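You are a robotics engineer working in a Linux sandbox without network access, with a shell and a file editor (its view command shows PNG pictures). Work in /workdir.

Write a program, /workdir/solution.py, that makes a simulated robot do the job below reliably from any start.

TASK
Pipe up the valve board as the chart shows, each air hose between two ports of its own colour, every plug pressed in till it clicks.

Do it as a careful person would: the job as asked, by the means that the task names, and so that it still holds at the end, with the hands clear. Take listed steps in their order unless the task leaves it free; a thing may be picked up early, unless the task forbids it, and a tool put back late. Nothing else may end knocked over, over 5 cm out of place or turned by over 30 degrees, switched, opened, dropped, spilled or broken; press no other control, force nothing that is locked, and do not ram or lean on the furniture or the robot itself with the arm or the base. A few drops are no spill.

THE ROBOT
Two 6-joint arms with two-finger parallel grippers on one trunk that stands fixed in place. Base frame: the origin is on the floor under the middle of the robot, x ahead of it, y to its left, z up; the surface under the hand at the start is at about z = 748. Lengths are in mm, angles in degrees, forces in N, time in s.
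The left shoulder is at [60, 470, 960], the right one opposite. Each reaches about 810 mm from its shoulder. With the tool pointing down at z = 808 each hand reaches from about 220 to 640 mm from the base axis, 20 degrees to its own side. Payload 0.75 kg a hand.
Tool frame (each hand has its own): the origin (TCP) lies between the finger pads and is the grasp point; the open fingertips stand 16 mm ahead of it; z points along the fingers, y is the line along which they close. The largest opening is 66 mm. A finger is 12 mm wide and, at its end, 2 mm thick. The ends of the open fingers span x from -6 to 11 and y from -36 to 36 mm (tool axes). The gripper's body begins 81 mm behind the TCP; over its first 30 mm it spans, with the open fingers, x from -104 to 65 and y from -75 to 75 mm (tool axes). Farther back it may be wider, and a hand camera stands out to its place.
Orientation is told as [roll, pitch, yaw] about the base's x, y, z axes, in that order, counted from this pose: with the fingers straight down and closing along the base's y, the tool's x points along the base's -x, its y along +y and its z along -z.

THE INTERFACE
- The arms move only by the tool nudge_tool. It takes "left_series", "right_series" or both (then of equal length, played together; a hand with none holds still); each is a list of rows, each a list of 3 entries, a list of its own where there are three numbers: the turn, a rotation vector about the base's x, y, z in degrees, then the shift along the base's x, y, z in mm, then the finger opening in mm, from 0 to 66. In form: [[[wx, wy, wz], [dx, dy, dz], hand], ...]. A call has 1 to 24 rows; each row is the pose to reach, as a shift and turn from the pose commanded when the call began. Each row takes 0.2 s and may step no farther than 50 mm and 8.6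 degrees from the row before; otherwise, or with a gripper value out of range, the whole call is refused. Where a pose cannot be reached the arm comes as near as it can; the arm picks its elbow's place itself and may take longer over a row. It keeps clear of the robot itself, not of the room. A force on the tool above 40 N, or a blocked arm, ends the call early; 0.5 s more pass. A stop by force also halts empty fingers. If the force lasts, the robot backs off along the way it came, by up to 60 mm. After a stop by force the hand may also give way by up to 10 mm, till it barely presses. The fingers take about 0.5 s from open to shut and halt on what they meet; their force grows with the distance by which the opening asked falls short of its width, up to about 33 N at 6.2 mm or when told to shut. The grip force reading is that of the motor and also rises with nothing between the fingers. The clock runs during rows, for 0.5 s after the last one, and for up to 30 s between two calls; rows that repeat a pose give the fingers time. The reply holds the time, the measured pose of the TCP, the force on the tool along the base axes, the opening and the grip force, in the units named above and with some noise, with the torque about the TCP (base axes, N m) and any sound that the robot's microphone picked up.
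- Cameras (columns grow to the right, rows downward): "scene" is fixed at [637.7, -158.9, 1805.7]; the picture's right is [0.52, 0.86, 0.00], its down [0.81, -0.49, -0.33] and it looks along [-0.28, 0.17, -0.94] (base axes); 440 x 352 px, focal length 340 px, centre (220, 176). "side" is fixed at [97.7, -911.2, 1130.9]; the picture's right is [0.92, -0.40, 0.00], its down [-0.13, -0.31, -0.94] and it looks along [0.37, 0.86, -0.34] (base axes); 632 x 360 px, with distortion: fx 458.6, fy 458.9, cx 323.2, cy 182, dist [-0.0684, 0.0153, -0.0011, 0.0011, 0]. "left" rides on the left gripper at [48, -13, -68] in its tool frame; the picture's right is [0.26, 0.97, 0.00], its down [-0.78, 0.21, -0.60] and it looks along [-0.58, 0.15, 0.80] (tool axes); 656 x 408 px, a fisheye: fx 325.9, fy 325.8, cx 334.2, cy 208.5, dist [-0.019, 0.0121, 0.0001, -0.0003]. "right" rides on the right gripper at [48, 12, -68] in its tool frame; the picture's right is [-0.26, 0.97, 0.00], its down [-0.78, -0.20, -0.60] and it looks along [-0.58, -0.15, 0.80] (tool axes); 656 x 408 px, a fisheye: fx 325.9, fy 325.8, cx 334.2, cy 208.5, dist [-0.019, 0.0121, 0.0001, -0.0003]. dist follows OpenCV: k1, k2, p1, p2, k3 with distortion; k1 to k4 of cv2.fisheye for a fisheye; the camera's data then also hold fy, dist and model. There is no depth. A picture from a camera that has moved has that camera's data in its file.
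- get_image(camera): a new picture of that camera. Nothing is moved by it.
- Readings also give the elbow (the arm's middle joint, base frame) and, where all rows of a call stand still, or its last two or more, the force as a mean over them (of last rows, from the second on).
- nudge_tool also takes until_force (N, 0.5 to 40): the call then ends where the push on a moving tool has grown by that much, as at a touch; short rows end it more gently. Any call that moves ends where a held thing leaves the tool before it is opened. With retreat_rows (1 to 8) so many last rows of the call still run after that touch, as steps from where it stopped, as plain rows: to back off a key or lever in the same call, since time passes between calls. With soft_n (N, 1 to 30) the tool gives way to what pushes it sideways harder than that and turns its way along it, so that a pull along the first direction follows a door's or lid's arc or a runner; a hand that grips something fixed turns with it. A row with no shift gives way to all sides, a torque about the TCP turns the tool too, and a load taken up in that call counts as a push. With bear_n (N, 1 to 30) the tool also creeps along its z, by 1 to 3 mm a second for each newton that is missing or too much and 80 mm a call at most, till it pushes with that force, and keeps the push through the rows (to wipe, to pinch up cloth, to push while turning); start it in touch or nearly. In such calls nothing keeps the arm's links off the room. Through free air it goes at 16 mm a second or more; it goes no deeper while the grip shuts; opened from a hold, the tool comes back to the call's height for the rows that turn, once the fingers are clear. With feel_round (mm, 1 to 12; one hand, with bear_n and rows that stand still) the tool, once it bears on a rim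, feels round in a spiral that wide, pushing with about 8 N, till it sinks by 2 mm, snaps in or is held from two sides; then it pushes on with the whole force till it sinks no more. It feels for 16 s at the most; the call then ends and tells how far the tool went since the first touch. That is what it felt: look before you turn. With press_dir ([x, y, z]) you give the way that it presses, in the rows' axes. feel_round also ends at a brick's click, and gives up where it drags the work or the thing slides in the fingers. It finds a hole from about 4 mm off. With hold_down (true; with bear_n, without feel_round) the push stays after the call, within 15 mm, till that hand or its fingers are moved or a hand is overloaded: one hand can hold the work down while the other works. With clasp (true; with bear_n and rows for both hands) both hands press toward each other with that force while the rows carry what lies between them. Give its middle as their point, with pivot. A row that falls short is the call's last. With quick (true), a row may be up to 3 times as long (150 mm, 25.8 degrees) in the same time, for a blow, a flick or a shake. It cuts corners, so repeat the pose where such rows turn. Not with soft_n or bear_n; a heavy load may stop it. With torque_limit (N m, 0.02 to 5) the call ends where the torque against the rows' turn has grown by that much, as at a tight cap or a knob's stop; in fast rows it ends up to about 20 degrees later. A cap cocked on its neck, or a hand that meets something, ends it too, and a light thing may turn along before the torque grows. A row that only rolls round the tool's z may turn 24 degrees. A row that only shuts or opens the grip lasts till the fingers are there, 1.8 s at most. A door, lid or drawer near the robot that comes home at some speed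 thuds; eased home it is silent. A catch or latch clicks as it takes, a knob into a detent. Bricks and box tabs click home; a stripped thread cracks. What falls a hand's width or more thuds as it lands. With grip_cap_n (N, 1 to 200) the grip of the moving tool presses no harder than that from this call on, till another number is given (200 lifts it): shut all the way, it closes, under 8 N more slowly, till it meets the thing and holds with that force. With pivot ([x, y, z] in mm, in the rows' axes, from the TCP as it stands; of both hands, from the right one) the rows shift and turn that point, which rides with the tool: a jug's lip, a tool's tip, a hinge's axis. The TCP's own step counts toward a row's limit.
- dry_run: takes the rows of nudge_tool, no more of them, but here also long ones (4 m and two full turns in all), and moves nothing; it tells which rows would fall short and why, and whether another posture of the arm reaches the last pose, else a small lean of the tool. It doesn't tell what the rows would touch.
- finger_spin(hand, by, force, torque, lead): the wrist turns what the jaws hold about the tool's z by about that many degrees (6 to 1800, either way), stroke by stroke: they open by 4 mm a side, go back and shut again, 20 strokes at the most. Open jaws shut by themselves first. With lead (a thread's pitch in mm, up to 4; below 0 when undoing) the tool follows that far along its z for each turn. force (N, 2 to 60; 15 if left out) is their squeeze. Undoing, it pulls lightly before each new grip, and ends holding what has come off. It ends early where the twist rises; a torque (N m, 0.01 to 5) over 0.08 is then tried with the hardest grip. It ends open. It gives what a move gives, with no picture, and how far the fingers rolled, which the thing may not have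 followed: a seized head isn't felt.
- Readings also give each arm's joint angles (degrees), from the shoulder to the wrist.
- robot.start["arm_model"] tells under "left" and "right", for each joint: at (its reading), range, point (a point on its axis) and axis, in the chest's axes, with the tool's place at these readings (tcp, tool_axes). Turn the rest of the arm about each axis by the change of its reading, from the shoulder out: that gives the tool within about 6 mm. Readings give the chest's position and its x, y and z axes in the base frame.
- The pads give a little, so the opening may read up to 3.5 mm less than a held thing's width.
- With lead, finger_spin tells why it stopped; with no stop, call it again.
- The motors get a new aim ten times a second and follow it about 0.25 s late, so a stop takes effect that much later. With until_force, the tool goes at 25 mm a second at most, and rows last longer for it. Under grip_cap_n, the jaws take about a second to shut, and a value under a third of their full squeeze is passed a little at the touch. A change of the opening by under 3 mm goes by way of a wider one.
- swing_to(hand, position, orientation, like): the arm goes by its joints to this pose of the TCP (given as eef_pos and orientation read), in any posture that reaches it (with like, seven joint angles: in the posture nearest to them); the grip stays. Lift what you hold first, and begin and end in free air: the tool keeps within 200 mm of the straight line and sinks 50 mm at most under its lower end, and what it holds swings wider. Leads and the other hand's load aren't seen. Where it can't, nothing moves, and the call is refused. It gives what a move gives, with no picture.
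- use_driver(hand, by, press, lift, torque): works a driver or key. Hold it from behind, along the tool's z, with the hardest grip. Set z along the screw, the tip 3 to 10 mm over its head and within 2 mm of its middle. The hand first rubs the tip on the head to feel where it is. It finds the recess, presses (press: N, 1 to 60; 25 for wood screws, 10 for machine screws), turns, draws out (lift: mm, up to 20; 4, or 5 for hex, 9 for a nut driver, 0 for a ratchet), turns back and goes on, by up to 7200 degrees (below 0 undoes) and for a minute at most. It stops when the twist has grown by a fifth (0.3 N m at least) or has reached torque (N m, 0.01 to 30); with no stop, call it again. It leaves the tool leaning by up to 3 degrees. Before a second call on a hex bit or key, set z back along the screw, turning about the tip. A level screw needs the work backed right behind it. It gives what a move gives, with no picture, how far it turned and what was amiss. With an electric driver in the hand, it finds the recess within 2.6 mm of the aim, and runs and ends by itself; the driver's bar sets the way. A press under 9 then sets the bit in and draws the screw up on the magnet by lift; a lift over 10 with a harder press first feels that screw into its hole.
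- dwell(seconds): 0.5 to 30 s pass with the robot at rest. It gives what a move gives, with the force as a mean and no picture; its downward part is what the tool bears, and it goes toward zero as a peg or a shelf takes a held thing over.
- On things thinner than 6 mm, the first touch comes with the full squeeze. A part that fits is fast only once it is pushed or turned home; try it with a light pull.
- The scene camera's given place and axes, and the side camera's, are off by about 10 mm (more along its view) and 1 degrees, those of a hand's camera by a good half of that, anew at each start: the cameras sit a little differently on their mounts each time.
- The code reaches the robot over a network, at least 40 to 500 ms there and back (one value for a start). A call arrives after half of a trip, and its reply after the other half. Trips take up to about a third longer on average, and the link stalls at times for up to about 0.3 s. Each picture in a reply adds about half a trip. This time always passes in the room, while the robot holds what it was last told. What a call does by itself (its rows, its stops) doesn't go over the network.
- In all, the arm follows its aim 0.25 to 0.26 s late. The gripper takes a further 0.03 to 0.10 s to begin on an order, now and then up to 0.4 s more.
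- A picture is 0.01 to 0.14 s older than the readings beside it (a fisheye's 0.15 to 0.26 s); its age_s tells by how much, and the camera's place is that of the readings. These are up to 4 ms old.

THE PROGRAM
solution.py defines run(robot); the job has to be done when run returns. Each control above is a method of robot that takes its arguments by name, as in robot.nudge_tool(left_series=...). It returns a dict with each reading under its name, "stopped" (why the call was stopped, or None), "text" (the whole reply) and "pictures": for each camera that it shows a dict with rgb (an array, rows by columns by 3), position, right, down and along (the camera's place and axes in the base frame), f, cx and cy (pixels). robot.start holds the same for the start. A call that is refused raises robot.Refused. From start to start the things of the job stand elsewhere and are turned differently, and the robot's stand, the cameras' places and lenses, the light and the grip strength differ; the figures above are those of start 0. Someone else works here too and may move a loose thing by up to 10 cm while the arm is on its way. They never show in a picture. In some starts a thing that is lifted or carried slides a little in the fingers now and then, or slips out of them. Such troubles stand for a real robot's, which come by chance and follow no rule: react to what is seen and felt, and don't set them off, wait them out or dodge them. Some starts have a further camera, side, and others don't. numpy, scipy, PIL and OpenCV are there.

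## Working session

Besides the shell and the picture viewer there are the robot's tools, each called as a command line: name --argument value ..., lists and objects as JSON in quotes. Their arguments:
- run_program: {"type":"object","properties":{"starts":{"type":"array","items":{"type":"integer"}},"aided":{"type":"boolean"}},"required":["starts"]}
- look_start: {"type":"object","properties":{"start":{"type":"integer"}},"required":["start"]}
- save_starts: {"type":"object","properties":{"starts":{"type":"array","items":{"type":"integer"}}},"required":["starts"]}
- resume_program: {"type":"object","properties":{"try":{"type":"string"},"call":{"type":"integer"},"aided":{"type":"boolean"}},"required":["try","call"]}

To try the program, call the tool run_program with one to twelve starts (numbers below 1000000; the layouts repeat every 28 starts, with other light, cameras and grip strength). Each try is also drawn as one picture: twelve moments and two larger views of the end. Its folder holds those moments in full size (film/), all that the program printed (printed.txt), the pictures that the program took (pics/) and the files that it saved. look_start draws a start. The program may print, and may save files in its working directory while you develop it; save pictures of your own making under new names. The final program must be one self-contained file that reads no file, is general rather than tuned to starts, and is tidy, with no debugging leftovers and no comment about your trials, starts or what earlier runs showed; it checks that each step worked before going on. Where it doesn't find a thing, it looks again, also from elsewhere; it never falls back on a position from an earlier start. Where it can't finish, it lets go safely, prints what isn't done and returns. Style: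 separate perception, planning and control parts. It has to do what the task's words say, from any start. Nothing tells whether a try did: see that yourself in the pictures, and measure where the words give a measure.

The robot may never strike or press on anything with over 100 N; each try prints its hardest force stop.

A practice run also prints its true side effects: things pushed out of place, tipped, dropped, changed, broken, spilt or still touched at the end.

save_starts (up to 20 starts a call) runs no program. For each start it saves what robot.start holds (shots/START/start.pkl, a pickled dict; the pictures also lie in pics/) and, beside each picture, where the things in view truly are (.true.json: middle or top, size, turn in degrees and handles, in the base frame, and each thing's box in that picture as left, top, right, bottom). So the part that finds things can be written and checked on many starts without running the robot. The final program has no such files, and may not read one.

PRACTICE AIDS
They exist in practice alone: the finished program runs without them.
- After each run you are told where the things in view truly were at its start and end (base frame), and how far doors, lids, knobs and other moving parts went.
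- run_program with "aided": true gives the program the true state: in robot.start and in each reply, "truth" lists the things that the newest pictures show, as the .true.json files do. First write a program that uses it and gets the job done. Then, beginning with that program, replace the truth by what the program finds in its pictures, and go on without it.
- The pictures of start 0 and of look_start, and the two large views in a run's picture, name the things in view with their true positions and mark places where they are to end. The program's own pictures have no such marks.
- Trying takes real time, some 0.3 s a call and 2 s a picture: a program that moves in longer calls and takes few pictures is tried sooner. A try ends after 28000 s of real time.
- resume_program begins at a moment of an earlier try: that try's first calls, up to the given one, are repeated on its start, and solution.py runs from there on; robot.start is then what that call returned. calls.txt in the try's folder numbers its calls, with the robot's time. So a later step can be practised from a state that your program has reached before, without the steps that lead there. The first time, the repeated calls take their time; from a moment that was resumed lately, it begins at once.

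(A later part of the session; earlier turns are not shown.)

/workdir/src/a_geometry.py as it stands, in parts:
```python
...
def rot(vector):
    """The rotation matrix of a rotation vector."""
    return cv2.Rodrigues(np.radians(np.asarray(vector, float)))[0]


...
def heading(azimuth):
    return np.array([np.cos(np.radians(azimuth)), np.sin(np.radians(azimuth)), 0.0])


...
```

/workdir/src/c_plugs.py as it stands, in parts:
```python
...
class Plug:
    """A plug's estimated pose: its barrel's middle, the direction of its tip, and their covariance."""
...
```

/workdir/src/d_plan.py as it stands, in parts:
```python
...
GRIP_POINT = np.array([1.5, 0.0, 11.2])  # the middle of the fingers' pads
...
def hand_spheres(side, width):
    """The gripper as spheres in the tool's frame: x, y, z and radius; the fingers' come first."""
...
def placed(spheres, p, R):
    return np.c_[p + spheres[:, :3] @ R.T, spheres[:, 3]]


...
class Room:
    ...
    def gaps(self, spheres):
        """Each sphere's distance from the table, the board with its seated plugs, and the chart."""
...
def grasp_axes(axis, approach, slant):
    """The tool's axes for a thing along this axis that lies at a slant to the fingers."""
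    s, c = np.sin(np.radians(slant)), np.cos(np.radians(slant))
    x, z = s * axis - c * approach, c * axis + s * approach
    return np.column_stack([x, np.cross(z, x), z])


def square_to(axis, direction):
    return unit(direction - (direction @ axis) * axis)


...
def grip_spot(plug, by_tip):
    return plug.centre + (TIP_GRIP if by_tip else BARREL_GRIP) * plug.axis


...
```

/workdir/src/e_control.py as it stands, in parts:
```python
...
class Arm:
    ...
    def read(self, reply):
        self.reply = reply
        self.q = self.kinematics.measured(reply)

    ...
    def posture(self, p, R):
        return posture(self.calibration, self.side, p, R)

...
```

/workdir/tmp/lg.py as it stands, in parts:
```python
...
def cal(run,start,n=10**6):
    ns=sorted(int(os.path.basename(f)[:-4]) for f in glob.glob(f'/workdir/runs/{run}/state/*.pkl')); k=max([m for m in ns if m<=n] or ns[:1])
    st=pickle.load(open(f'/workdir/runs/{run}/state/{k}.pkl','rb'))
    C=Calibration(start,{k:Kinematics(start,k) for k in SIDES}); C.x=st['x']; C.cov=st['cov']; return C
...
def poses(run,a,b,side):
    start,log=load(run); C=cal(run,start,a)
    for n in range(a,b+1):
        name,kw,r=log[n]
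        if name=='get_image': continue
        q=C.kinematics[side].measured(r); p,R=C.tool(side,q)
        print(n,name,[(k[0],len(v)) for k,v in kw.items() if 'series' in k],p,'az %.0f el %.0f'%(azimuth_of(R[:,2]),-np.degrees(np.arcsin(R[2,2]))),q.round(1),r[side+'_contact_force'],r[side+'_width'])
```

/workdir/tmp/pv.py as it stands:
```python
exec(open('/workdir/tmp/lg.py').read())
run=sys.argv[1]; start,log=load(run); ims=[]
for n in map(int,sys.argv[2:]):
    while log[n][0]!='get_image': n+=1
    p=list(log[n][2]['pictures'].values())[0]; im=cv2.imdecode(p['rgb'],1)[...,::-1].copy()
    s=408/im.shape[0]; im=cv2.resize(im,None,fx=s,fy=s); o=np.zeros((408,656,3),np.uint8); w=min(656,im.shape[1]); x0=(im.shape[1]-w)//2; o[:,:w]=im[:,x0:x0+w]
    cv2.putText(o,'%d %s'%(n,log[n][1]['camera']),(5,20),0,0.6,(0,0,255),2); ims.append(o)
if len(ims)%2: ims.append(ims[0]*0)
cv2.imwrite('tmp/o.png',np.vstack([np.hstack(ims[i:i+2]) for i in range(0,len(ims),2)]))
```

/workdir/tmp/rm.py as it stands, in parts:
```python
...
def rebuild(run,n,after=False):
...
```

run_program --starts '[29,39,41,47,52,53]' --aided true

```text
start 29: the program ran to its end; ended at 1255 s after 662 calls; force stops 0; side effects: none; picture: runs/015_start29/film.png
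truly, at the start (base frame, mm): red air hose middle [347.0, 337.0, 745.0]; red hose plug middle [297.0, 228.0, 746.0], turned -15.0 degrees; red hose plug middle [338.0, 218.0, 746.0], turned -21.0 degrees; blue air hose middle [383.0, 364.0, 747.0]; blue hose plug middle [438.0, 259.0, 746.0], turned 41.0 degrees; blue hose plug middle [460.0, 277.0, 746.0], turned 28.0 degrees; yellow air hose middle [354.0, -439.0, 744.0]; yellow hose plug middle [395.0, -327.0, 746.0], turned -31.0 degrees; yellow hose plug middle [434.0, -350.0, 746.0], turned -31.0 degrees; blue air hose middle [458.0, -398.0, 749.0]; blue hose plug middle [440.0, -283.0, 746.0], turned 1.0 degrees; blue hose plug middle [486.0, -282.0, 746.0], turned 2.0 degrees; yellow air hose middle [530.0, 322.0, 744.0]; yellow hose plug middle [508.0, 204.0, 746.0], turned 1.0 degrees; yellow hose plug middle [554.0, 204.0, 746.0], turned 1.0 degrees; blue air hose middle [597.0, 345.0, 744.0]
truly, at the end (base frame, mm): red air hose middle [488.0, 53.0, 907.0]; red hose plug middle [385.0, 55.0, 803.0], turned 55.0 degrees; red hose plug middle [582.0, 82.0, 803.0], turned -43.0 degrees; blue air hose middle [495.0, -26.0, 902.0]; blue hose plug middle [582.0, 38.0, 803.0], turned 107.0 degrees; blue hose plug middle [385.0, -47.0, 803.0], turned -122.0 degrees; yellow air hose middle [537.0, -156.0, 906.0]; yellow hose plug middle [583.0, -182.0, 803.0], turned 118.0 degrees; yellow hose plug middle [468.0, -162.0, 803.0], turned -144.0 degrees; blue air hose middle [521.0, -117.0, 907.0]; blue hose plug middle [468.0, -87.0, 803.0], turned -171.0 degrees; blue hose plug middle [583.0, -138.0, 803.0], turned 119.0 degrees; yellow air hose middle [512.0, -59.0, 907.0]; yellow hose plug middle [583.0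, -94.0, 803.0], turned 122.0 degrees; yellow hose plug middle [468.0, 17.0, 803.0], turned -173.0 degrees; blue air hose middle [556.0, 10.0, 849.0]
Trying again: no hose is to be had.
All 7 hoses are plugged in as the chart shows.

start 39: the program ran to its end; ended at 2717 s after 1175 calls; force stops 0; side effects: none; picture: runs/015_start39/film.png
truly, at the start (base frame, mm): red air hose middle [315.0, 249.0, 744.0]; red hose plug middle [311.0, 129.0, 746.0], turned 9.0 degrees; red hose plug middle [357.0, 137.0, 746.0], turned 9.0 degrees; blue air hose middle [438.0, 269.0, 744.0]; blue hose plug middle [410.0, 152.0, 746.0], turned -2.0 degrees; blue hose plug middle [456.0, 151.0, 746.0], turned -2.0 degrees; yellow air hose middle [287.0, -463.0, 743.0]; yellow hose plug middle [304.0, -344.0, 746.0], turned -19.0 degrees; yellow hose plug middle [347.0, -360.0, 746.0], turned -19.0 degrees; blue air hose middle [463.0, -449.0, 744.0]; blue hose plug middle [450.0, -328.0, 746.0], turned -3.0 degrees; blue hose plug middle [488.0, -335.0, 746.0], turned 0.0 degrees; yellow air hose middle [516.0, 246.0, 744.0]; yellow hose plug middle [511.0, 126.0, 746.0], turned 8.0 degrees; yellow hose plug middle [556.0, 133.0, 746.0], turned 8.0 degrees; blue air hose middle [685.0, 246.0, 744.0]
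truly, at the end (base frame, mm): red air hose middle [495.0, -14.0, 899.0]; red hose plug middle [583.0, 32.0, 803.0], turned 92.0 degrees; red hose plug middle [386.0, 5.0, 804.0], turned -95.0 degrees; blue air hose middle [516.0, -28.0, 909.0]; blue hose plug middle [468.0, 43.0, 803.0], turned 134.0 degrees; blue hose plug middle [583.0, -100.0, 803.0], turned -86.0 degrees; yellow air hose middle [495.0, -133.0, 878.0]; yellow hose plug middle [386.0, -172.0, 803.0], turned 148.0 degrees; yellow hose plug middle [582.0, -56.0, 803.0], turned 113.0 degrees; blue air hose middle [515.0, -171.0, 909.0]; blue hose plug middle [468.0, -137.0, 803.0], turned 155.0 degrees; blue hose plug middle [583.0, -188.0, 803.0], turned 118.0 degrees; yellow air hose middle [533.0, -88.0, 915.0]; yellow hose plug middle [468.0, -33.0, 803.0], turned -167.0 degrees; yellow hose plug middle [583.0, -144.0, 803.0], turned -55.0 degrees; blue air hose middle [481.0, 276.0, 744.0]
Trying again: no hose is to be had.
Trying again: no hose is to be had.
Trying again: no hose is to be had.
Trying again: no hose is to be had.
Trying again: no hose is to be had.
Trying again: no hose is to be had.
Trying again: no hose is to be had.
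Trying again: no hose is to be had.
Trying again: no hose is to be had.
Trying again: no hose is to be had.
Trying again: no hose is to be had.
Trying again: no hose is to be had.
Trying again: no hose is to be had.
Trying again: no hose is to be had.
Trying again: something holds the left arm back.
Not done: the blue hose from 1A to SHUTTLE A.

start 41: the program ran to its end; ended at 1424 s after 699 calls; force stops 0; side effects: none; picture: runs/015_start41/film.png
truly, at the start (base frame, mm): red air hose middle [323.0, 243.0, 744.0]; red hose plug middle [285.0, 129.0, 746.0], turned -7.0 degrees; red hose plug middle [331.0, 123.0, 746.0], turned -7.0 degrees; blue air hose middle [401.0, 294.0, 744.0]; blue hose plug middle [365.0, 180.0, 746.0], turned -6.0 degrees; blue hose plug middle [411.0, 175.0, 746.0], turned -6.0 degrees; yellow air hose middle [328.0, -566.0, 744.0]; yellow hose plug middle [286.0, -454.0, 746.0], turned 10.0 degrees; yellow hose plug middle [320.0, -447.0, 746.0], turned 15.0 degrees; blue air hose middle [397.0, -510.0, 744.0]; blue hose plug middle [405.0, -391.0, 746.0], turned -16.0 degrees; blue hose plug middle [449.0, -401.0, 746.0], turned -15.0 degrees; yellow air hose middle [474.0, 272.0, 744.0]; yellow hose plug middle [447.0, 155.0, 746.0], turned -2.0 degrees; yellow hose plug middle [493.0, 153.0, 746.0], turned -2.0 degrees; blue air hose middle [633.0, 251.0, 744.0]
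truly, at the end (base frame, mm): red air hose middle [439.0, 2.0, 908.0]; red hose plug middle [533.0, 32.0, 803.0], turned 121.0 degrees; red hose plug middle [335.0, 5.0, 803.0], turned -118.0 degrees; blue air hose middle [455.0, -39.0, 907.0]; blue hose plug middle [533.0, -99.0, 803.0], turned 121.0 degrees; blue hose plug middle [418.0, 43.0, 803.0], turned 100.0 degrees; yellow air hose middle [433.0, -96.0, 899.0]; yellow hose plug middle [533.0, -56.0, 803.0], turned 120.0 degrees; yellow hose plug middle [335.0, -173.0, 803.0], turned 35.0 degrees; blue air hose middle [478.0, -178.0, 910.0]; blue hose plug middle [418.0, -137.0, 803.0], turned 169.0 degrees; blue hose plug middle [533.0, -188.0, 803.0], turned 116.0 degrees; yellow air hose middle [477.0, -95.0, 915.0]; yellow hose plug middle [418.0, -33.0, 803.0], turned 170.0 degrees; yellow hose plug middle [533.0, -144.0, 803.0], turned -40.0 degrees; blue air hose middle [440.0, -64.0, 908.0]
Trying again: the plug didn't click into DOOR A.
Trying again: something holds the right arm back.
All 7 hoses are plugged in as the chart shows.

start 47: the program ran to its end; ended at 1706 s after 741 calls; force stops 0; side effects: none; picture: runs/015_start47/film.png
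truly, at the start (base frame, mm): red air hose middle [304.0, 235.0, 744.0]; red hose plug middle [326.0, 117.0, 746.0], turned 21.0 degrees; red hose plug middle [368.0, 134.0, 746.0], turned 21.0 degrees; blue air hose middle [423.0, 299.0, 744.0]; blue hose plug middle [413.0, 180.0, 746.0], turned 7.0 degrees; blue hose plug middle [459.0, 185.0, 746.0], turned 7.0 degrees; yellow air hose middle [303.0, -439.0, 744.0]; yellow hose plug middle [322.0, -321.0, 746.0], turned -20.0 degrees; yellow hose plug middle [365.0, -337.0, 746.0], turned -20.0 degrees; blue air hose middle [460.0, -500.0, 749.0]; blue hose plug middle [432.0, -386.0, 747.0], turned -166.0 degrees; blue hose plug middle [504.0, -392.0, 747.0], turned 151.0 degrees; yellow air hose middle [550.0, 284.0, 744.0]; yellow hose plug middle [509.0, 170.0, 746.0], turned -11.0 degrees; yellow hose plug middle [548.0, 168.0, 746.0], turned -14.0 degrees; blue air hose middle [668.0, 317.0, 746.0]
truly, at the end (base frame, mm): red air hose middle [492.0, -12.0, 903.0]; red hose plug middle [583.0, 32.0, 803.0], turned 100.0 degrees; red hose plug middle [385.0, 5.0, 803.0], turned -100.0 degrees; blue air hose middle [508.0, -35.0, 905.0]; blue hose plug middle [583.0, -99.0, 803.0], turned 127.0 degrees; blue hose plug middle [468.0, 43.0, 803.0], turned 135.0 degrees; yellow air hose middle [520.0, -248.0, 902.0]; yellow hose plug middle [468.0, -213.0, 803.0], turned 92.0 degrees; yellow hose plug middle [583.0, -232.0, 803.0], turned 94.0 degrees; blue air hose middle [535.0, -154.0, 915.0]; blue hose plug middle [468.0, -137.0, 803.0], turned 178.0 degrees; blue hose plug middle [583.0, -188.0, 803.0], turned -92.0 degrees; yellow air hose middle [459.0, -91.0, 850.0]; yellow hose plug middle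 [385.0, -173.0, 803.0], turned 36.0 degrees; yellow hose plug middle [583.0, -56.0, 803.0], turned 151.0 degrees; blue air hose middle [477.0, -36.0, 892.0]
Trying again: the right hand lost its hold.
Clicked in, but not seen afterwards: the plugs in 1B, 2B, DOOR B, SHUTTLE B.
All 7 hoses are plugged in as the chart shows.

start 52: the program ran to its end; ended at 1228 s after 669 calls; force stops 0; side effects: none; picture: runs/015_start52/film.png
truly, at the start (base frame, mm): red air hose middle [327.0, 235.0, 744.0]; red hose plug middle [322.0, 116.0, 746.0], turned 8.0 degrees; red hose plug middle [367.0, 122.0, 746.0], turned 8.0 degrees; blue air hose middle [443.0, 247.0, 744.0]; blue hose plug middle [407.0, 133.0, 746.0], turned -7.0 degrees; blue hose plug middle [453.0, 127.0, 746.0], turned -7.0 degrees; yellow air hose middle [308.0, -438.0, 744.0]; yellow hose plug middle [314.0, -319.0, 746.0], turned -14.0 degrees; yellow hose plug middle [359.0, -330.0, 746.0], turned -14.0 degrees; blue air hose middle [475.0, -502.0, 744.0]; blue hose plug middle [457.0, -384.0, 746.0], turned -2.0 degrees; blue hose plug middle [503.0, -385.0, 746.0], turned -2.0 degrees; yellow air hose middle [528.0, 298.0, 744.0]; yellow hose plug middle [499.0, 181.0, 746.0], turned -3.0 degrees; yellow hose plug middle [545.0, 179.0, 746.0], turned -3.0 degrees; blue air hose middle [680.0, 254.0, 744.0]
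truly, at the end (base frame, mm): red air hose middle [478.0, 32.0, 896.0]; red hose plug middle [385.0, 5.0, 803.0], turned 77.0 degrees; red hose plug middle [582.0, 32.0, 803.0], turned 136.0 degrees; blue air hose middle [523.0, -33.0, 911.0]; blue hose plug middle [468.0, 43.0, 803.0], turned 138.0 degrees; blue hose plug middle [583.0, -100.0, 803.0], turned -83.0 degrees; yellow air hose middle [498.0, -117.0, 890.0]; yellow hose plug middle [583.0, -56.0, 803.0], turned 121.0 degrees; yellow hose plug middle [386.0, -173.0, 803.0], turned 30.0 degrees; blue air hose middle [521.0, -154.0, 918.0]; blue hose plug middle [583.0, -188.0, 803.0], turned 88.0 degrees; blue hose plug middle [468.0, -137.0, 803.0], turned -1.0 degrees; yellow air hose middle [511.0, -118.0, 900.0]; yellow hose plug middle [583.0, -144.0, 803.0], turned 109.0 degrees; yellow hose plug middle [468.0, -34.0, 803.0], turned -122.0 degrees; blue air hose middle [495.0, -69.0, 906.0]
Trying again: the plug has turned in the left hand.
All 7 hoses are plugged in as the chart shows.

start 53: the program ran to its end; ended at 1542 s after 750 calls; force stops 1, the hardest at 40 N; side effects: none; picture: runs/015_start53/film.png
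truly, at the start (base frame, mm): red air hose middle [336.0, 228.0, 751.0]; red hose plug middle [271.0, 133.0, 747.0], turned 121.0 degrees; red hose plug middle [295.0, 121.0, 746.0], turned 167.0 degrees; blue air hose middle [341.0, 238.0, 747.0]; blue hose plug middle [432.0, 164.0, 747.0], turned -138.0 degrees; blue hose plug middle [443.0, 188.0, 748.0], turned -97.0 degrees; yellow air hose middle [357.0, -449.0, 744.0]; yellow hose plug middle [333.0, -331.0, 746.0], turned 1.0 degrees; yellow hose plug middle [379.0, -331.0, 746.0], turned 1.0 degrees; blue air hose middle [448.0, -494.0, 745.0]; blue hose plug middle [417.0, -377.0, 746.0], turned 4.0 degrees; blue hose plug middle [462.0, -377.0, 747.0], turned -2.0 degrees; yellow air hose middle [510.0, 279.0, 744.0]; yellow hose plug middle [471.0, 165.0, 746.0], turned -8.0 degrees; yellow hose plug middle [517.0, 159.0, 746.0], turned -8.0 degrees; blue air hose middle [627.0, 258.0, 744.0]
truly, at the end (base frame, mm): red air hose middle [436.0, 12.0, 910.0]; red hose plug middle [335.0, 5.0, 803.0], turned 2.0 degrees; red hose plug middle [533.0, 32.0, 803.0], turned -30.0 degrees; blue air hose middle [436.0, -60.0, 908.0]; blue hose plug middle [335.0, -97.0, 803.0], turned 11.0 degrees; blue hose plug middle [532.0, -12.0, 803.0], turned -50.0 degrees; yellow air hose middle [477.0, -223.0, 911.0]; yellow hose plug middle [418.0, -213.0, 803.0], turned 23.0 degrees; yellow hose plug middle [533.0, -232.0, 803.0], turned 119.0 degrees; blue air hose middle [484.0, -160.0, 917.0]; blue hose plug middle [533.0, -188.0, 803.0], turned 122.0 degrees; blue hose plug middle [418.0, -137.0, 803.0], turned 11.0 degrees; yellow air hose middle [463.0, -116.0, 898.0]; yellow hose plug middle [533.0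, -144.0, 803.0], turned 150.0 degrees; yellow hose plug middle [418.0, -33.0, 803.0], turned -171.0 degrees; blue air hose middle [487.0, -55.0, 883.0]
Trying again: the left hand lost its hold.
Trying again: stopped in row 7 (right hand): the force on the tool passed its limit at 40 N (the readings are from after the stop); the commanded pose is now the measured one.
Clicked in, but not seen afterwards: the plugs in SHUTTLE B.
All 7 hoses are plugged in as the chart shows.
```

```bash
cd /workdir; tmp/S 015 | cut -c1-330 | sed 's/| [0-9]* !! no hose is to be had//g'; W=150 tmp/L 015_start39 500 640 'goal|reach miss|entry|push|try|sight|hover|hold' | head -40
```

```text
== 015_start29
57 
 2A rl from l(588,238) | 88 r:2A@90 | 104 l:DOOR A@-80 | 131 
 2B rl from l(549,216) | 169 r:2B@80 | 185 l:DOOR B@-20 | 214 LINK (3A, CLAMP A) (right, left) right  482.94 -288.2 750.85 | 251 r:3A@90 | 268 l:CLAMP A@-20 | 297 LINK (3B, CLAMP B) (right, right) right  387.38 -331.83 749.27 | 330 r:3B@90 | 363 r:CLAMP B@0 | 391 LINK (1B, SHUTTLE B) (left, right) right  560.44 -332.04 749.46 | 
 1A lr from l(427,267) | 504 l:1A@-90 | 519 r:SHUTTLE A@20  | 590 
 P lr from l(285,282) | 619 l:P@-90 | 637 r:REGULATOR@30 | 662 END cpu 183 | 
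== 015_start39
62 LINK (1B, SHUTTLE B) (right, left) right  335.24 -369. 748.13 | 95 r:1B@80 | 112 l:SHUTTLE B@-40 | 141 
 2A rl from l(401,161) | 173 r:2A@80 | 189 l:DOOR A@-80 | 216 
 2B rl from l(500,136) | 245 r:2B@80 | 261 l:DOOR B@-20 | 296 LINK (3A, CLAMP A) (right, left) right  480.61 -344.57 747.93 | 329 r:3A@90 | 345 l:CLAMP A@-30 | 375 LINK (3B, CLAMP B) (right, right) right  573.83 -390.15 749.07 | 407 r:3B@90 | 441 r:CLAMP B@70  | 513 
 P lr from l(299,138) | 548 l:P@-90 | 565 r:REGULATOR@30          | 9
 1A lr from l(621,150) | 1162 !! something holds the left arm back | 1175 END cpu 569 | 
== 015_start41
58 
 2A rl from l(413,179) | 90 r:2A@80 | 106 l:DOOR A@-80 | 165 !! the plug didnt click into DOOR A | 169 l:DOOR A@-100 | 200 
 2B rl from l(449,158) | 232 r:2B@80 | 248 l:DOOR B@-10 | 276 LINK (3A, CLAMP A) (right, left) right  442.7 -415.34 751.27 | 310 r:3A@90 | 325 l:CLAMP A@-30 | 354 LINK (3B, CLAMP B) (right, right) right  540.03 -344.02 748.97 | 387 r:3B@90 | 419 r:CLAMP B@-30 | 449 LINK (1B, SHUTTLE B) (left, right) right  319.34 -462.72 747.45 
 1A lr from l(633,134) | 581 l:1A@-90 | 596 r:SHUTTLE A@10 | 626 
 P lr from l(288,133) | 659 l:P@-90 | 675 r:REGULATOR@30 | 699 END cpu 166 | 
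== 015_start47
57 
 1B lr from l(552,177) | 89 l:1B@-60 | 105 r:SHUTTLE B@0 | 133 
 2A rl from l(461,194) | 166 r:2A@80 | 182 l:DOOR A@-80 | 223 LINK (2B, DOOR B) (right, left) right  558.29 -344.99 750.94 | 256 r:2B@80 | 272 l:DOOR B@-20 | 302 LINK (3A, CLAMP A) (right, left) right  483.02 -475.33 751.06 | 312 !! the right hand lost its hold | 350 LINK (3A, CLAMP A) (right, left) right  498.5 -495.5 748.69 | 
 1A lr from l(638,218) | 570 l:1A@-70 | 586 r:SHUTTLE A@10 | 615 
 P lr from l(324,126) | 687 l:P@-80 | 704 r:REGULATOR@0 | 741 END cpu 204 | 
== 015_start52
57 LINK (1B, SHUTTLE B) (left, right) right  362.28 -336.12 749.01 | 90 l:1B@-60 | 106 r:SHUTTLE B@0 | 135 
 2A rl from l(411,144) | 172 r:2A@80 | 188 l:DOOR A@-80 | 216 
 2B rl from l(550,192) | 250 r:2B@80 | 272 l:DOOR B@-20 | 277 !! the plug has turned in the left hand | 281 l:DOOR B@0 | 310 LINK (3A, CLAMP A) (right, left) right  462.59 -389.09 748.03 | 346 r:3A@90 | 361 l:CLAMP A@-40 | 389 LINK (3B, CLAMP B) (right, right) right  580.67 -347.78 749.11 | 428 r:3B@90 | 466 r:CLAMP B@70 | 496 
 1A lr from l(604,179) | 546 l:1A@-70 | 561 r:SHUTTLE A@10 | 589 
 P lr from l(368,134) | 623 l:P@-80 | 640 r:REGULATOR@20 | 669 END cpu 173 | 
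== 015_start53
60 
 2A rl from l(567,160) | 67 !! the left hand lost its hold | 111 
 2A rl from l(610,143) | 167 r:2A@90 | 182 l:DOOR A@-80 | 220 
 2B rl from l(518,164) | 258 r:2B@90 | 274 l:DOOR B@-20 | 303 LINK (3A, CLAMP A) (right, left) right  414.16 -388.67 749.56 | 332 r:3A@90 | 349 l:CLAMP A@-30 | 378 LINK (3B, CLAMP B) (right, right) right  375.74 -342.92 748.81 | 411 r:3B@90 | 444 r:CLAMP B@-40 | 474 LINK (1B, SHUTTLE B) (left, right) right  533.88 -353.66 749.37
 1A lr from l(435,187) | 627 l:1A@-90 | 645 r:SHUTTLE A@10 | 673 
 P lr from l(236,175) | 702 l:P@-90 | 718 r:REGULATOR@0 | 750 END cpu 225 | 
[511 1030s] lying yellow [452.69 -45.22 819.46] -118 score 0.33 7.0 0.0
[513 1050s] choice 83.9 ('P', 'REGULATOR') left [299.34 138.1 746.48]
[513 1050s] choice 84.2 ('P', 'REGULATOR') left [344.72 145.3 745.87]
[513 1050s] LINK ('P', 'REGULATOR') ('left', 'right') left [299.34 138.1 746.48]
[516 1058s] sight [300.03 137.36 746.45] [0.17 -0.98 0.06] moved [0.7 -0.74 -0.02] score 0.66 0 truth ([9.4, 0.5, -1.0], 90)
[517 1060s] reach miss [1.13 -0.52 -0.5] [1.13 -0.52 -0.5] [-0.1 -0.2 0.01 -0.01 -0.06 -0.08]
[518 1061s] at plug [-0.19 -0.75 15.85] F [-5.7 5.8 6.9] [-3. 5.1 6.5]
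[519 1063s] closed 12.1 33.1
[520 1063s] hold [-0.26 -0.18 15.89] [53.12 -1.17] tip [22.13 -0.53 32.69] score 0.47 w 12.1
[527 1084s] dangling [419.7 127.41 1086.99] score 0.69 rel [40.5 -101.77 -195.22] camera [410.72 -127.21 1098.85]
[527 1084s] snared 0
[531 1092s] hanging [375.56 15. 1015.83] [-0.19 0.26 -0.95] score 0.55 rel [35.85 -114.58 -196.91] truth ([13.1, 13.7, -9.3], 14)
[533 1100s] sight [378.81 29.19 1004.59] [-0.3 0.15 -0.94] moved [3.25 14.19 -11.24] score 0.62 3 truth ([8.9, -0.5, -0.1], 15)
[534 1100s] sight [377.77 29.81 1004.17] [-0.35 0.16 -0.92] moved [-1.04 0.61 -0.42] score 0.68 0 truth ([12.4, -0.2, -0.9], 14)
[536 1103s] sight [376.33 29.87 1004.02] [-0.35 0.15 -0.92] moved [-1.44 0.06 -0.15] score 0.63 0 truth ([13.8, -0.2, -1.7], 14)
[538 1105s] sight [374.36 27.88 1004.1] [-0.36 0.15 -0.92] moved [-1.97 -1.99 0.08] score 0.68 0 truth ([12.9, -0.2, -0.8], 15)
[540 1107s] sight [374.4 27.75 1004.2] [-0.35 0.15 -0.92] moved [0.04 -0.13 0.1] score 0.68 0 truth ([12.8, -0.1, -0.9], 15)
[540 1107s] grasp 20 cost 2.2 toward 17 slant 55
[542 1111s] sight [375.77 26.11 1002.92] [-0.34 0.11 -0.93] moved [1.37 -1.65 -1.28] score 0.83 0 truth ([10.3, 0.9, -0.5], 15)
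[543 1113s] reach miss [-0.89 0.63 0.75] [-0.89 0.63 0.75] [-0.08 -0.19 -0.13 -0.1 -0. 0.02]
[545 1114s] sight [376.97 26.29 1002.39] [-0.35 0.1 -0.93] moved [1.2 0.19 -0.53] score 0.69 0 truth ([9.2, 0.8, 0.0], 15)
[546 1116s] closed 12.1 32.5
[547 1116s] hold [3.63 -0.75 13.76] [55.38 1.57] tip [26.67 -0.32 29.66] score 0.55 w 12.1
[548 1122s] awkward left P 0.0 0.0 True
[548 1122s] awkward right REGULATOR 2.8 2.8 True
[548 1122s] entry [(0.0), (-0.7), (-1.3), (-2.0), (-2.7)]
[548 1122s] SEAT left P -90
[548 1122s] goal left [0. 225. 69.] az -89 el 37 q [21. 51. 63. 56. 57. -101.]
[548 1122s] goal right [-217. 74. 150.] az 15 el 55 q [67. 23. 87. -36. 49. 68.]
[551 1132s] hold [0.43 -0.39 14.31] [54.09 -0.73] tip [23.11 -0.6 30.73] score 0.37 w 12.0
[551 1132s] hover P -90 ports ['P', '1A', 'SHUTTLE A'] local [-0.01 -0.11 0.09] q [28.72 61.27 45.63 52.7 55.27 -90.21]
[554 1135s] reach miss [-0.04 0.4 0.45] [-0.59 -0.21 1.19] [-0.13 -0.24 0.11 -0.04 -0.13 0.01]
[555 1136s] try -1.7 0.0 tip [0.36 -0.33 -2.07]
[556 1137s] push 4 tip [0.3 0.24 -5.99] F [-2.0, 0.4, 6.8] w 11.9 ['snap']
[557 1138s] push 7 tip [0.19 -0.29 -7.47] F [-16.0, 8.7, 12.2] w 11.9 ['snap']
[558 1139s] push 10 tip [0.04 -1.4 -10.02] F [2.9, 0.4, 10.7] w 11.0 ['snap']
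[559 1140s] TEXT ['heard: snap']
[559 1140s] push 12 tip [0.2 0.24 -13.5] F [-7.1, 0.3, 13.4] w 10.9 ['snap']
[560 1141s] push 17 tip [0.82 -0.14 -13.79] F [7.9, -1.9, 21.4] w 10.9 ['snap']
[561 1142s] push 2 tip [-0. -0.16 -12.69] F [24.3, -10.9, -9.3] w 10.9 ['snap']
```

```bash
cd /workdir && W=130 tmp/L 015_start39 0 1200 | grep -E "lying blue|TROUBLE no hose" | awk '{k=$0} NR<=22 || /TROUBLE/' | cut -c1-110 | head -36; W=170 tmp/L 015_start39 1145 1200 'lying|entry'; cat > tmp/g1.py <<'E'
exec(open('/workdir/tmp/rm.py').read())
job,room,log=rebuild('015_start39',480)
print(room.chart, job.calibration.x[:4])
E
python3 tmp/g1.py
```

```text
[49 115s] lying blue [401.33 161.29 747.36] -91 score 0.73 17.0 0.0
[49 115s] lying blue [446.43 158.96 746.4] -93 score 0.70 17.0 0.0
[49 115s] lying blue [664.76 136.62 747.22] -107 score 0.70 17.0 0.0
[49 115s] lying blue [621.05 150.22 747.09] -107 score 0.68 17.0 0.0
[60 143s] lying blue [480.4 -344.85 748.53] 88 score 0.76 17.0 0.0
[60 143s] lying blue [440.22 -338.12 747.15] 87 score 0.70 17.0 0.0
[139 300s] lying blue [480.61 -344.57 747.93] 88 score 0.75 17.0 0.0
[139 300s] lying blue [441.37 -338.05 747.89] 87 score 0.70 17.0 0.0
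[214 446s] lying blue [665.15 137.17 746.5] -108 score 0.71 17.0 0.0
[214 446s] lying blue [621.28 150.9 746.64] -108 score 0.71 17.0 0.0
[294 597s] lying blue [665.14 137.06 747.01] -109 score 0.72 17.0 0.0
[294 597s] lying blue [621.43 150.72 746.71] -108 score 0.72 17.0 0.0
[471 939s] TROUBLE no hose is to be had
[490 974s] lying blue [665.08 137.3 747.13] -108 score 0.71 17.0 0.0
[490 974s] lying blue [621.52 150.82 746.47] -108 score 0.69 17.0 0.0
[594 1191s] lying blue [621.08 150.4 746.67] -108 score 0.73 17.0 0.0
[594 1191s] lying blue [664.83 136.58 746.43] -109 score 0.71 17.0 0.0
[607 1224s] TROUBLE no hose is to be had
[626 1258s] lying blue [665.83 137.56 746.52] -108 score 0.70 17.0 0.0
[626 1258s] lying blue [622.18 151.24 746.11] -107 score 0.68 17.0 0.0
[649 1333s] TROUBLE no hose is to be had
[668 1368s] lying blue [621.62 150.59 746.49] -108 score 0.73 17.0 0.0
[691 1439s] TROUBLE no hose is to be had
[733 1544s] TROUBLE no hose is to be had
[775 1650s] TROUBLE no hose is to be had
[817 1764s] TROUBLE no hose is to be had
[859 1873s] TROUBLE no hose is to be had
[901 1988s] TROUBLE no hose is to be had
[943 2098s] TROUBLE no hose is to be had
[985 2210s] TROUBLE no hose is to be had
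[1027 2326s] TROUBLE no hose is to be had
[1069 2442s] TROUBLE no hose is to be had
[1111 2554s] TROUBLE no hose is to be had
[1151 2645s] lying red [575.81 36.3 791.86] -112 score 0.37 7.0 0.0
[1151 2645s] lying yellow [450.93 -49.48 824.93] -118 score 0.31 7.0 0.0
[1153 2666s] choice 4.8 ('1A', 'SHUTTLE A') left [621.51 150.56 747.14]
[1153 2666s] LINK ('1A', 'SHUTTLE A') ('left', 'right') left [621.51 150.56 747.14]
[1155 2672s] sight [621.53 149.68 746.4] [-0.31 -0.95 -0.] moved [0.02 -0.88 -0.74] score 0.73 0 truth ([-150.7, -98.1, 56.6], 1)
[1156 2674s] reach miss [1.17 -0.14 0.55] [1.17 -0.14 0.55] [-0.19 -0.27 0.07 -0.07 0.01 0.18]
[1157 2675s] at plug [1.16 0.88 15.57] F [-17.9 9.3 4.6] [-21.4 9.9 3.9]
[1158 2677s] closed 11.1 33.1
[1159 2677s] hold [0. -0.41 17.58] [77.13 0.75] tip [27.3 -0.33 23.82] score 0.48 w 11.1
[1162 2684s] TROUBLE something holds the left arm back
[1175 2717s] END cpu 569
[126. -94.   0.] [ 573.63 -100.07  796.6     0.11]
```

```bash
cd /workdir && cat > tmp/g1.py <<'E'
exec(open('/workdir/tmp/rm.py').read())
job,room,log=rebuild('015_start39',480); cal=job.calibration
print(cal.kinematics['left'].limits.T, cal.table_z)
for c,az in (((621.3,150.6,746.8),-108),):
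  axis=heading(az); plug=Plug('blue',c,axis); centre=grip_spot(plug,False); down=square_to(axis,np.array([0.01,0,-1]))
  for slant in (40,45,55,65,80):
    row=[]
    for roll in range(-40,1,5):
        a=rot(axis*roll)@down; R=grasp_axes(axis,a,slant); p=centre-R@GRIP_POINT
        g=room.gaps(placed(hand_spheres('left',20),p,R)); n,f=(posture(cal,'left',p-b*a,R) for b in (0,50))
        row.append('%4.1f/%3.0f %s,%s'%(g[:28].min(),g[28:].min(),'--' if n is None else '%2.0f'%n[2],'--' if f is None else '%2.0f'%f[2]))
    print(slant,' | '.join(row))
E
python3 tmp/g1.py; python3 - <<'E'
exec(open('/workdir/tmp/lg.py').read())
poses('015_start39',1154,1164,'left')
E
```

```text
[[-175. -104.    2. -175. -105. -175.]
 [ 175.   70.  178.  175.  126.  175.]] 741.6045099471864
40 -6.3/-15 --,-- | -5.7/-14 --,-- | -5.0/-14 --,-- | -4.3/-14 --,-- | -3.5/-13 --,-- | -2.7/-13 --,-- | -1.8/-13 --,-- | -0.9/-13 --,-- | -0.1/-13 --,--
45 -6.3/ -6 --,-- | -5.7/ -4 --,-- | -5.1/ -4 --,-- | -4.4/ -3 --,-- | -3.6/ -2 --,-- | -2.8/ -1 --,-- | -1.9/ -1 --,-- | -0.9/ -1 --,-- | -0.2/ -1 --,--
55 -6.4/ 11 --,-- | -5.8/ 15 --,-- | -5.1/ 17 --,-- | -4.4/ 19 --,-- | -3.6/ 20 --,-- | -2.8/ 21 --,-- | -1.9/ 22 --,-- | -1.0/ 22 --,-- | -0.2/ 23 --,--
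65 -6.3/ 20 --,-- | -5.7/ 29 --,-- | -5.1/ 36 --,-- | -4.4/ 39 --,-- | -3.6/ 41 --,-- | -2.7/ 42 --,-- | -1.9/ 44 --,-- | -0.9/ 44 --,-- | -0.2/ 45 --,--
80 -6.0/ 30 --,-- | -5.4/ 38 --,-- | -4.8/ 44 --,-- | -4.0/ 49 --,-- | -3.3/ 53 --,-- | -2.4/ 57 --,-- | -1.5/ 60 --,-- | -0.6/ 63 --,-- |  0.2/ 65 --,--
1154 nudge_tool [('l', 20)] [601.81 160.79 804.69] az -47 el 67 [28.7 51.7 60.4  6.2 43.8 90.6] [-18.4, 10.5, 3.0] 44.0
1156 nudge_tool [('l', 4)] [611.44 157.86 775.17] az -45 el 67 [28.7 57.  55.7  5.4 43.3 90.9] [-17.9, 9.3, 4.6] 25.7
1157 nudge_tool [('l', 4)] [618.49 154.76 760.88] az -45 el 67 [28.7 60.5 51.6  5.4 43.9 90.4] [-21.4, 9.9, 3.9] 25.7
1158 nudge_tool [('l', 4)] [618.74 154.68 760.89] az -45 el 67 [28.7 60.5 51.6  5.4 43.9 90.4] [-8.2, 4.2, 4.4] 11.1
1160 nudge_tool [('l', 3)] [620.31 153.24 795.13] az -45 el 67 [28.7 57.3 51.3  5.1 46.9 91.1] [-0.6, -0.4, -7.4] 11.0
1161 nudge_tool [('l', 18)] [ 508.17  324.69 1211.24] az -107 el 23 [ -2.1  37.2  28.3  72.  113.8 103.4] [-13.5, -1.7, -7.8] 11.0
1162 swing_to [] [ 506.79  324.67 1214.83] az -107 el 23 [ -2.1  37.3  27.3  72.4 114.  103.8] [-3.7, -0.5, -3.3] 11.1
```

```bash
cd /workdir && sed -i 's/range(-40,1,5)/range(0,46,5)/; s/^print(cal.kin.*//' tmp/g1.py && python3 tmp/g1.py; W=170 tmp/L 015_start41 449 480 'lying|entry|choice' | head -14; W=170 tmp/L 015_start41 106 170 'lying|entry|choice|reach miss' | cut -c1-100 | head -70
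```

```text
40 -0.1/-13 --,-- | -1.1/-13 --,-- | -2.0/-13 --,-- | -2.9/-13 --,-- | -3.7/-13 --,50 | -4.5/-14 --,58 | -5.2/-14 --,64 | -5.8/-14 --,69 | -6.4/-15 --,73 | -6.9/-15 --,77
45 -0.2/ -1 --,-- | -1.2/ -1 --,-- | -2.1/ -1 --,-- | -3.0/ -2 --,44 | -3.8/ -2 --,54 | -4.5/ -3 --,61 | -5.2/ -4 --,67 | -5.9/ -5 58,72 | -6.4/ -6 62,77 | -6.9/ -9 65,81
55 -0.2/ 23 --,-- | -1.2/ 22 --,-- | -2.1/ 22 --,-- | -3.0/ 21 --,49 | -3.8/ 20 --,58 | -4.6/ 18 55,66 | -5.3/ 16 61,72 | -5.9/ 14 66,78 | -6.5/  9 70,83 | -6.9/  1 73,87
65 -0.2/ 45 --,-- | -1.1/ 44 --,-- | -2.0/ 43 --,37 | -2.9/ 42 --,51 | -3.8/ 40 51,61 | -4.5/ 38 59,69 | -5.2/ 35 65,76 | -5.9/ 27 70,81 | -6.4/ 18 74,86 | -6.9/  9 78,91
80  0.2/ 65 --,-- | -0.8/ 62 --,-- | -1.7/ 60 --,33 | -2.6/ 56 41,49 | -3.4/ 52 52,60 | -4.2/ 48 60,69 | -4.9/ 43 66,76 | -5.6/ 37 72,82 | -6.1/ 28 --,-- | -6.6/ 18 --,--
[449 929s] choice -0.9 ('1B', 'SHUTTLE B') right [319.34 -462.72 747.45]
[449 929s] choice -0.5 ('1B', 'SHUTTLE B') right [284.53 -467.32 746.71]
[449 929s] LINK ('1B', 'SHUTTLE B') ('left', 'right') right [319.34 -462.72 747.45]
[451 936s] sight [320.01 -462.74 747.53] [-0.25 0.97 -0.02] moved [0.67 -0.02 0.08] score 0.70 0 truth ([2.2, 4.0, -1.4], 90)
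[453 939s] reach miss [1.2 -1.16 -0.2] [0.17 0.56 0.47] [-0.16 -0.25 -0.1 0.01 0.03 -0.02]
[454 941s] at plug [1.64 -0.78 13.38] F [-6.9 3.8 3.9] [-4.1 0. 4.1]
[455 942s] closed 12.3 30.9
[456 942s] hold [1.18 -0. 13.6] [54.59 0.13] tip [24. 0.04 29.82] score 0.61 w 12.3
[463 965s] dangling [477.2 -425.3 1108.61] score 0.85 rel [99.15 8.62 -176.27] camera [414.89 -77.26 1098.]
[463 965s] snared 0
[467 975s] hanging [439.98 -113.08 1030.7] [-0.29 0.03 -0.96] score 0.70 rel [98.3 16.58 -182.35] truth ([4.6, -1.2, -3.1], 14)
[471 982s] hanging [375.85 -26.78 1034.82] [-0.27 0.02 -0.96] score 0.48 rel [98.18 14.49 -183.9] truth ([1.5, 0.6, -2.1], 14)
[473 987s] sight [377.61 -27.93 1034.33] [-0.28 -0.07 -0.96] moved [1.75 -1.14 -0.48] score 0.80 0 truth ([0.9, 2.6, -1.7], 14)
[474 987s] sight [377.29 -27.85 1034.37] [-0.29 -0.07 -0.95] moved [-0.31 0.07 0.04] score 0.74 0 truth ([1.4, 2.4, -1.8], 14)
[106 251s] entry [(0.0), (-0.7), (-1.3), (-2.0), (-2.7)]
[106 251s] SEAT left DOOR A -80
[106 251s] goal left [-131. 231. 68.] az -80 el 35 q [30. 23. 118. 93. 39. -130.]
[109 261s] hold [0.41 0.46 14.66] [59.14 -0.79] tip [24.44 0.26 29.03] score 0.52 w 12.6
[109 261s] hover DOOR A -80 ports ['P', '1A', '1B', '2B', '3A', 'DOOR A', 'DOOR B', 'CLAMP A', 'CLAM
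[112 265s] reach miss [-1.51 -0.92 -1.09] [0.55 -2.08 0.68] [-0.12 -0.2 0.25 0.11 -0.01 -0.]
[113 267s] try -1.7 0.0 tip [-0.51 0.29 0.27]
[114 268s] push 4 tip [-0.14 -0.15 0.21] F [-7.1, 4.7, 10.5] w 12.6 ['snap']
[115 269s] push 7 tip [0.04 -0.27 0.18] F [-7.1, 3.4, 13.2] w 12.6 ['snap']
[119 274s] reach miss [0.1 0.18 -0.59] [1.55 0.44 0.89] [-0.13 -0.2 0.25 0.11 -0.01 -0.02]
[120 275s] try -3.7 0.0 tip [-1.34 -0.94 0.34]
[121 276s] push 4 tip [0.39 -0.55 0.19] F [-6.9, 0.9, 10.6] w 12.6 ['snap']
[122 278s] push 7 tip [0.73 -0.41 0.07] F [6.7, -3.0, 9.7] w 12.6 ['snap']
[125 281s] reach miss [2.32 -1.61 1.95] [0.49 0.07 0.39] [-0.13 -0.2 0.17 0.1 0.01 -0.02]
[126 283s] try 0.3 0.0 tip [-0.51 -0.43 0.17]
[127 284s] push 4 tip [0.05 -0.5 0.06] F [0.0, -0.1, 9.3] w 12.6 ['snap']
[128 285s] push 7 tip [0.44 -0.5 0.09] F [-0.8, -0.6, 11.6] w 12.6 ['snap']
[131 289s] reach miss [-0.7 0.35 -0.95] [0.7 -0.52 1.13] [-0.12 -0.2 0.17 0.1 0.01 -0.01]
[132 290s] try -2.7 1.7 tip [-0.4 1.02 -0.13]
[133 291s] push 4 tip [0.51 0.25 0.24] F [-8.0, 7.0, 10.6] w 12.6 ['snap']
[134 292s] push 7 tip [0.43 0.13 0.09] F [-0.4, 2.2, 11.9] w 12.6 ['snap']
[138 297s] reach miss [0.4 -0.02 -0.73] [0.24 -0.47 1.11] [-0.12 -0.2 0.17 0.09 0.01 -0.02]
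[139 298s] try -2.7 -1.7 tip [1.59 0.6 0.2]
[140 299s] push 4 tip [1.2 0.11 0.15] F [2.7, 3.1, 9.1] w 12.6 ['snap']
[141 301s] push 7 tip [-0.03 -0.59 0.2] F [1.0, -0.2, 10.8] w 12.6 ['snap']
[144 304s] reach miss [1.27 -2.18 1.77] [1.05 -0.12 0.67] [-0.1 -0.2 0.11 0.09 0.02 -0.02]
[145 306s] try -0.7 1.7 tip [-0.49 -0.07 0.17]
[146 307s] push 4 tip [0.16 -0.59 0.13] F [-4.8, 2.9, 9.5] w 12.6 ['snap']
[147 308s] push 7 tip [0.37 -0.48 -0.03] F [-3.7, 1.3, 13.1] w 12.6 ['snap']
[151 313s] reach miss [0.01 -0.15 -1.21] [1.78 -0.67 2.09] [-0.1 -0.2 0.11 0.08 0.02 -0.06]
[152 314s] try -0.7 -1.7 tip [0.3 -0.55 0.26]
[153 315s] push 4 tip [0.53 -0.66 0.1] F [3.3, -3.0, 8.5] w 12.6 ['snap']
[154 316s] push 7 tip [0.42 -0.55 -0.04] F [4.6, -3.4, 11.8] w 12.6 ['snap']
[158 321s] reach miss [-0.74 -1.02 0.17] [1.17 0.19 1.29] [-0.08 -0.2 0.11 0.08 0.02 -0.06]
[159 322s] try -5.5 0.0 tip [-0.53 -0.43 -1.81]
[160 324s] push 4 tip [0.13 2.17 -8.49] F [0.4, -0.6, 4.1] w 12.6 ['snap']
[161 325s] push 7 tip [-0.78 0.41 -11.38] F [-0.3, 4.3, 10.5] w 12.6 ['snap']
[162 326s] push -3 tip [1.36 3.98 -9.93] F [-2.5, 8.8, -8.6] w 12.6 ['snap']
[163 327s] push -7 tip [-5.39 -10.65 8.2] F [0.2, 1.8, -7.2] w 12.5 ['snap']
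[165 332s] TROUBLE the plug didn't click into DOOR A
[169 337s] entry [(0.0), (-0.7), (-1.3), (-2.0), (-2.7)]
[169 337s] entry [(0.0), (-0.7), (-1.3), (-2.0), (-2.7)]
[169 337s] SEAT left DOOR A -100
[169 337s] goal left [-100. 234. 68.] az -100 el 31 q [23. 34. 99. 73. 61. -126.]
```

```bash
cd /workdir && grep -E "^\[(7[0-9]|8[0-9]|109|17[0-9]|180) " runs/015_start41/log.txt | grep -E "hold|hover|try|push|closed" | sed 's/  */ /g' | cut -c1-220; for r in runs/015*; do grep -hE "SEAT|try " $r/log.txt | awk '/SEAT/{if(n)printf "%s:%d ",p,n; p=$5$6; n=0} /try/{n++} END{printf "%s:%d\n",p,n}' | sed 's/-\?[0-9]*0:/:/g'; done; python3 tmp/pv.py 015_start41 109 172
```

```text
[88 217s] closed 12.2 31.0
[89 217s] hold [ 2.67 0.33 10.7 ] [53.51 -0.68] tip [25.18 0.13 27.35] score 0.34 w 12.2
[109 261s] hold [ 0.41 0.46 14.66] [59.14 -0.79] tip [24.44 0.26 29.03] score 0.52 w 12.6
[109 261s] hover DOOR A -80 ports ['P', '1A', '1B', '2B', '3A', 'DOOR A', 'DOOR B', 'CLAMP A', 'CLAMP B', 'REGULATOR', 'SHUTTLE A', 'SHUTTLE B'] local [-0.14 -0.08 0.17] q [ 38.19 32.52 104.44 93.7 33.28 -123.29]
[172 344s] hold [ 3.06 -0.36 11.39] [79.12 -4.07] tip [30.55 -0.74 16.68] score 0.72 w 12.5
[172 344s] hover DOOR A -100 ports ['P', '1A', '1B', '2B', '3B', 'DOOR A', 'DOOR B', 'REGULATOR', 'SHUTTLE A', 'SHUTTLE B'] local [-0.3 -0.26 0.13] q [ 32.34 40.18 92.41 77.6 54.32 -122.5 ]
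[174 347s] hold [ 2.06 0.02 12.76] [77.48 -4.23] tip [29.39 -0.43 18.83] score 0.54 w 12.5
[174 347s] hover DOOR A -100 ports ['1A', '2B', '3B', 'DOOR A', 'SHUTTLE A', 'SHUTTLE B'] local [-0.09 -0.23 0.32] q [ 29.5 48.39 92.82 97.7 69.38 -141.38]
[177 352s] try -1.7 0.0 tip [-0.4 0.23 -1.84]
[178 353s] push 4 tip [-0.36 0.26 -3.73] F [-6.5, 1.6, 9.7] w 12.5 ['snap']
[179 354s] push 7 tip [-0.49 0.43 -6.63] F [-9.6, 2.2, 12.0] w 12.5 ['snap']
[180 356s] push 10 tip [-0.04 1.23 -8.45] F [-6.6, 7.5, 16.5] w 12.5 ['snap']
:1 2A:2 DOORA:2 2B:2 DOORB:2 3A:2 CLAMPA:2 3B:2 CLAMPB:2 1B:3 SHUTTLEB:2 1A:2 SHUTTLEA:2 P:2 REGULATOR:1
:1 1B:2 SHUTTLEB:2 2A:2 DOORA:2 2B:2 DOORB:3 3A:2 CLAMPA:2 3B:2 CLAMPB:2 P:2 REGULATOR:1
:1 2A:2 DOORA:10 DOORA:2 2B:2 DOORB:2 3A:2 CLAMPA:2 3B:2 CLAMPB:2 1B:2 SHUTTLEB:3 1A:2 SHUTTLEA:2 P:2 REGULATOR:1
:1 1B:2 SHUTTLEB:2 2A:2 DOORA:4 2B:2 DOORB:2 3A:2 CLAMPA:2 3B:2 CLAMPB:2 1A:2 SHUTTLEA:2 P:2 REGULATOR:1
:1 1B:2 SHUTTLEB:2 2A:2 DOORA:2 2B:3 DOORB:2 DOORB:2 3A:2 CLAMPA:2 3B:2 CLAMPB:2 1A:2 SHUTTLEA:2 P:2 REGULATOR:1
:1 2A:2 DOORA:2 2B:2 DOORB:2 3A:2 CLAMPA:2 3B:2 CLAMPB:2 1B:2 SHUTTLEB:2 1A:2 SHUTTLEA:2 P:2 REGULATOR:1
```

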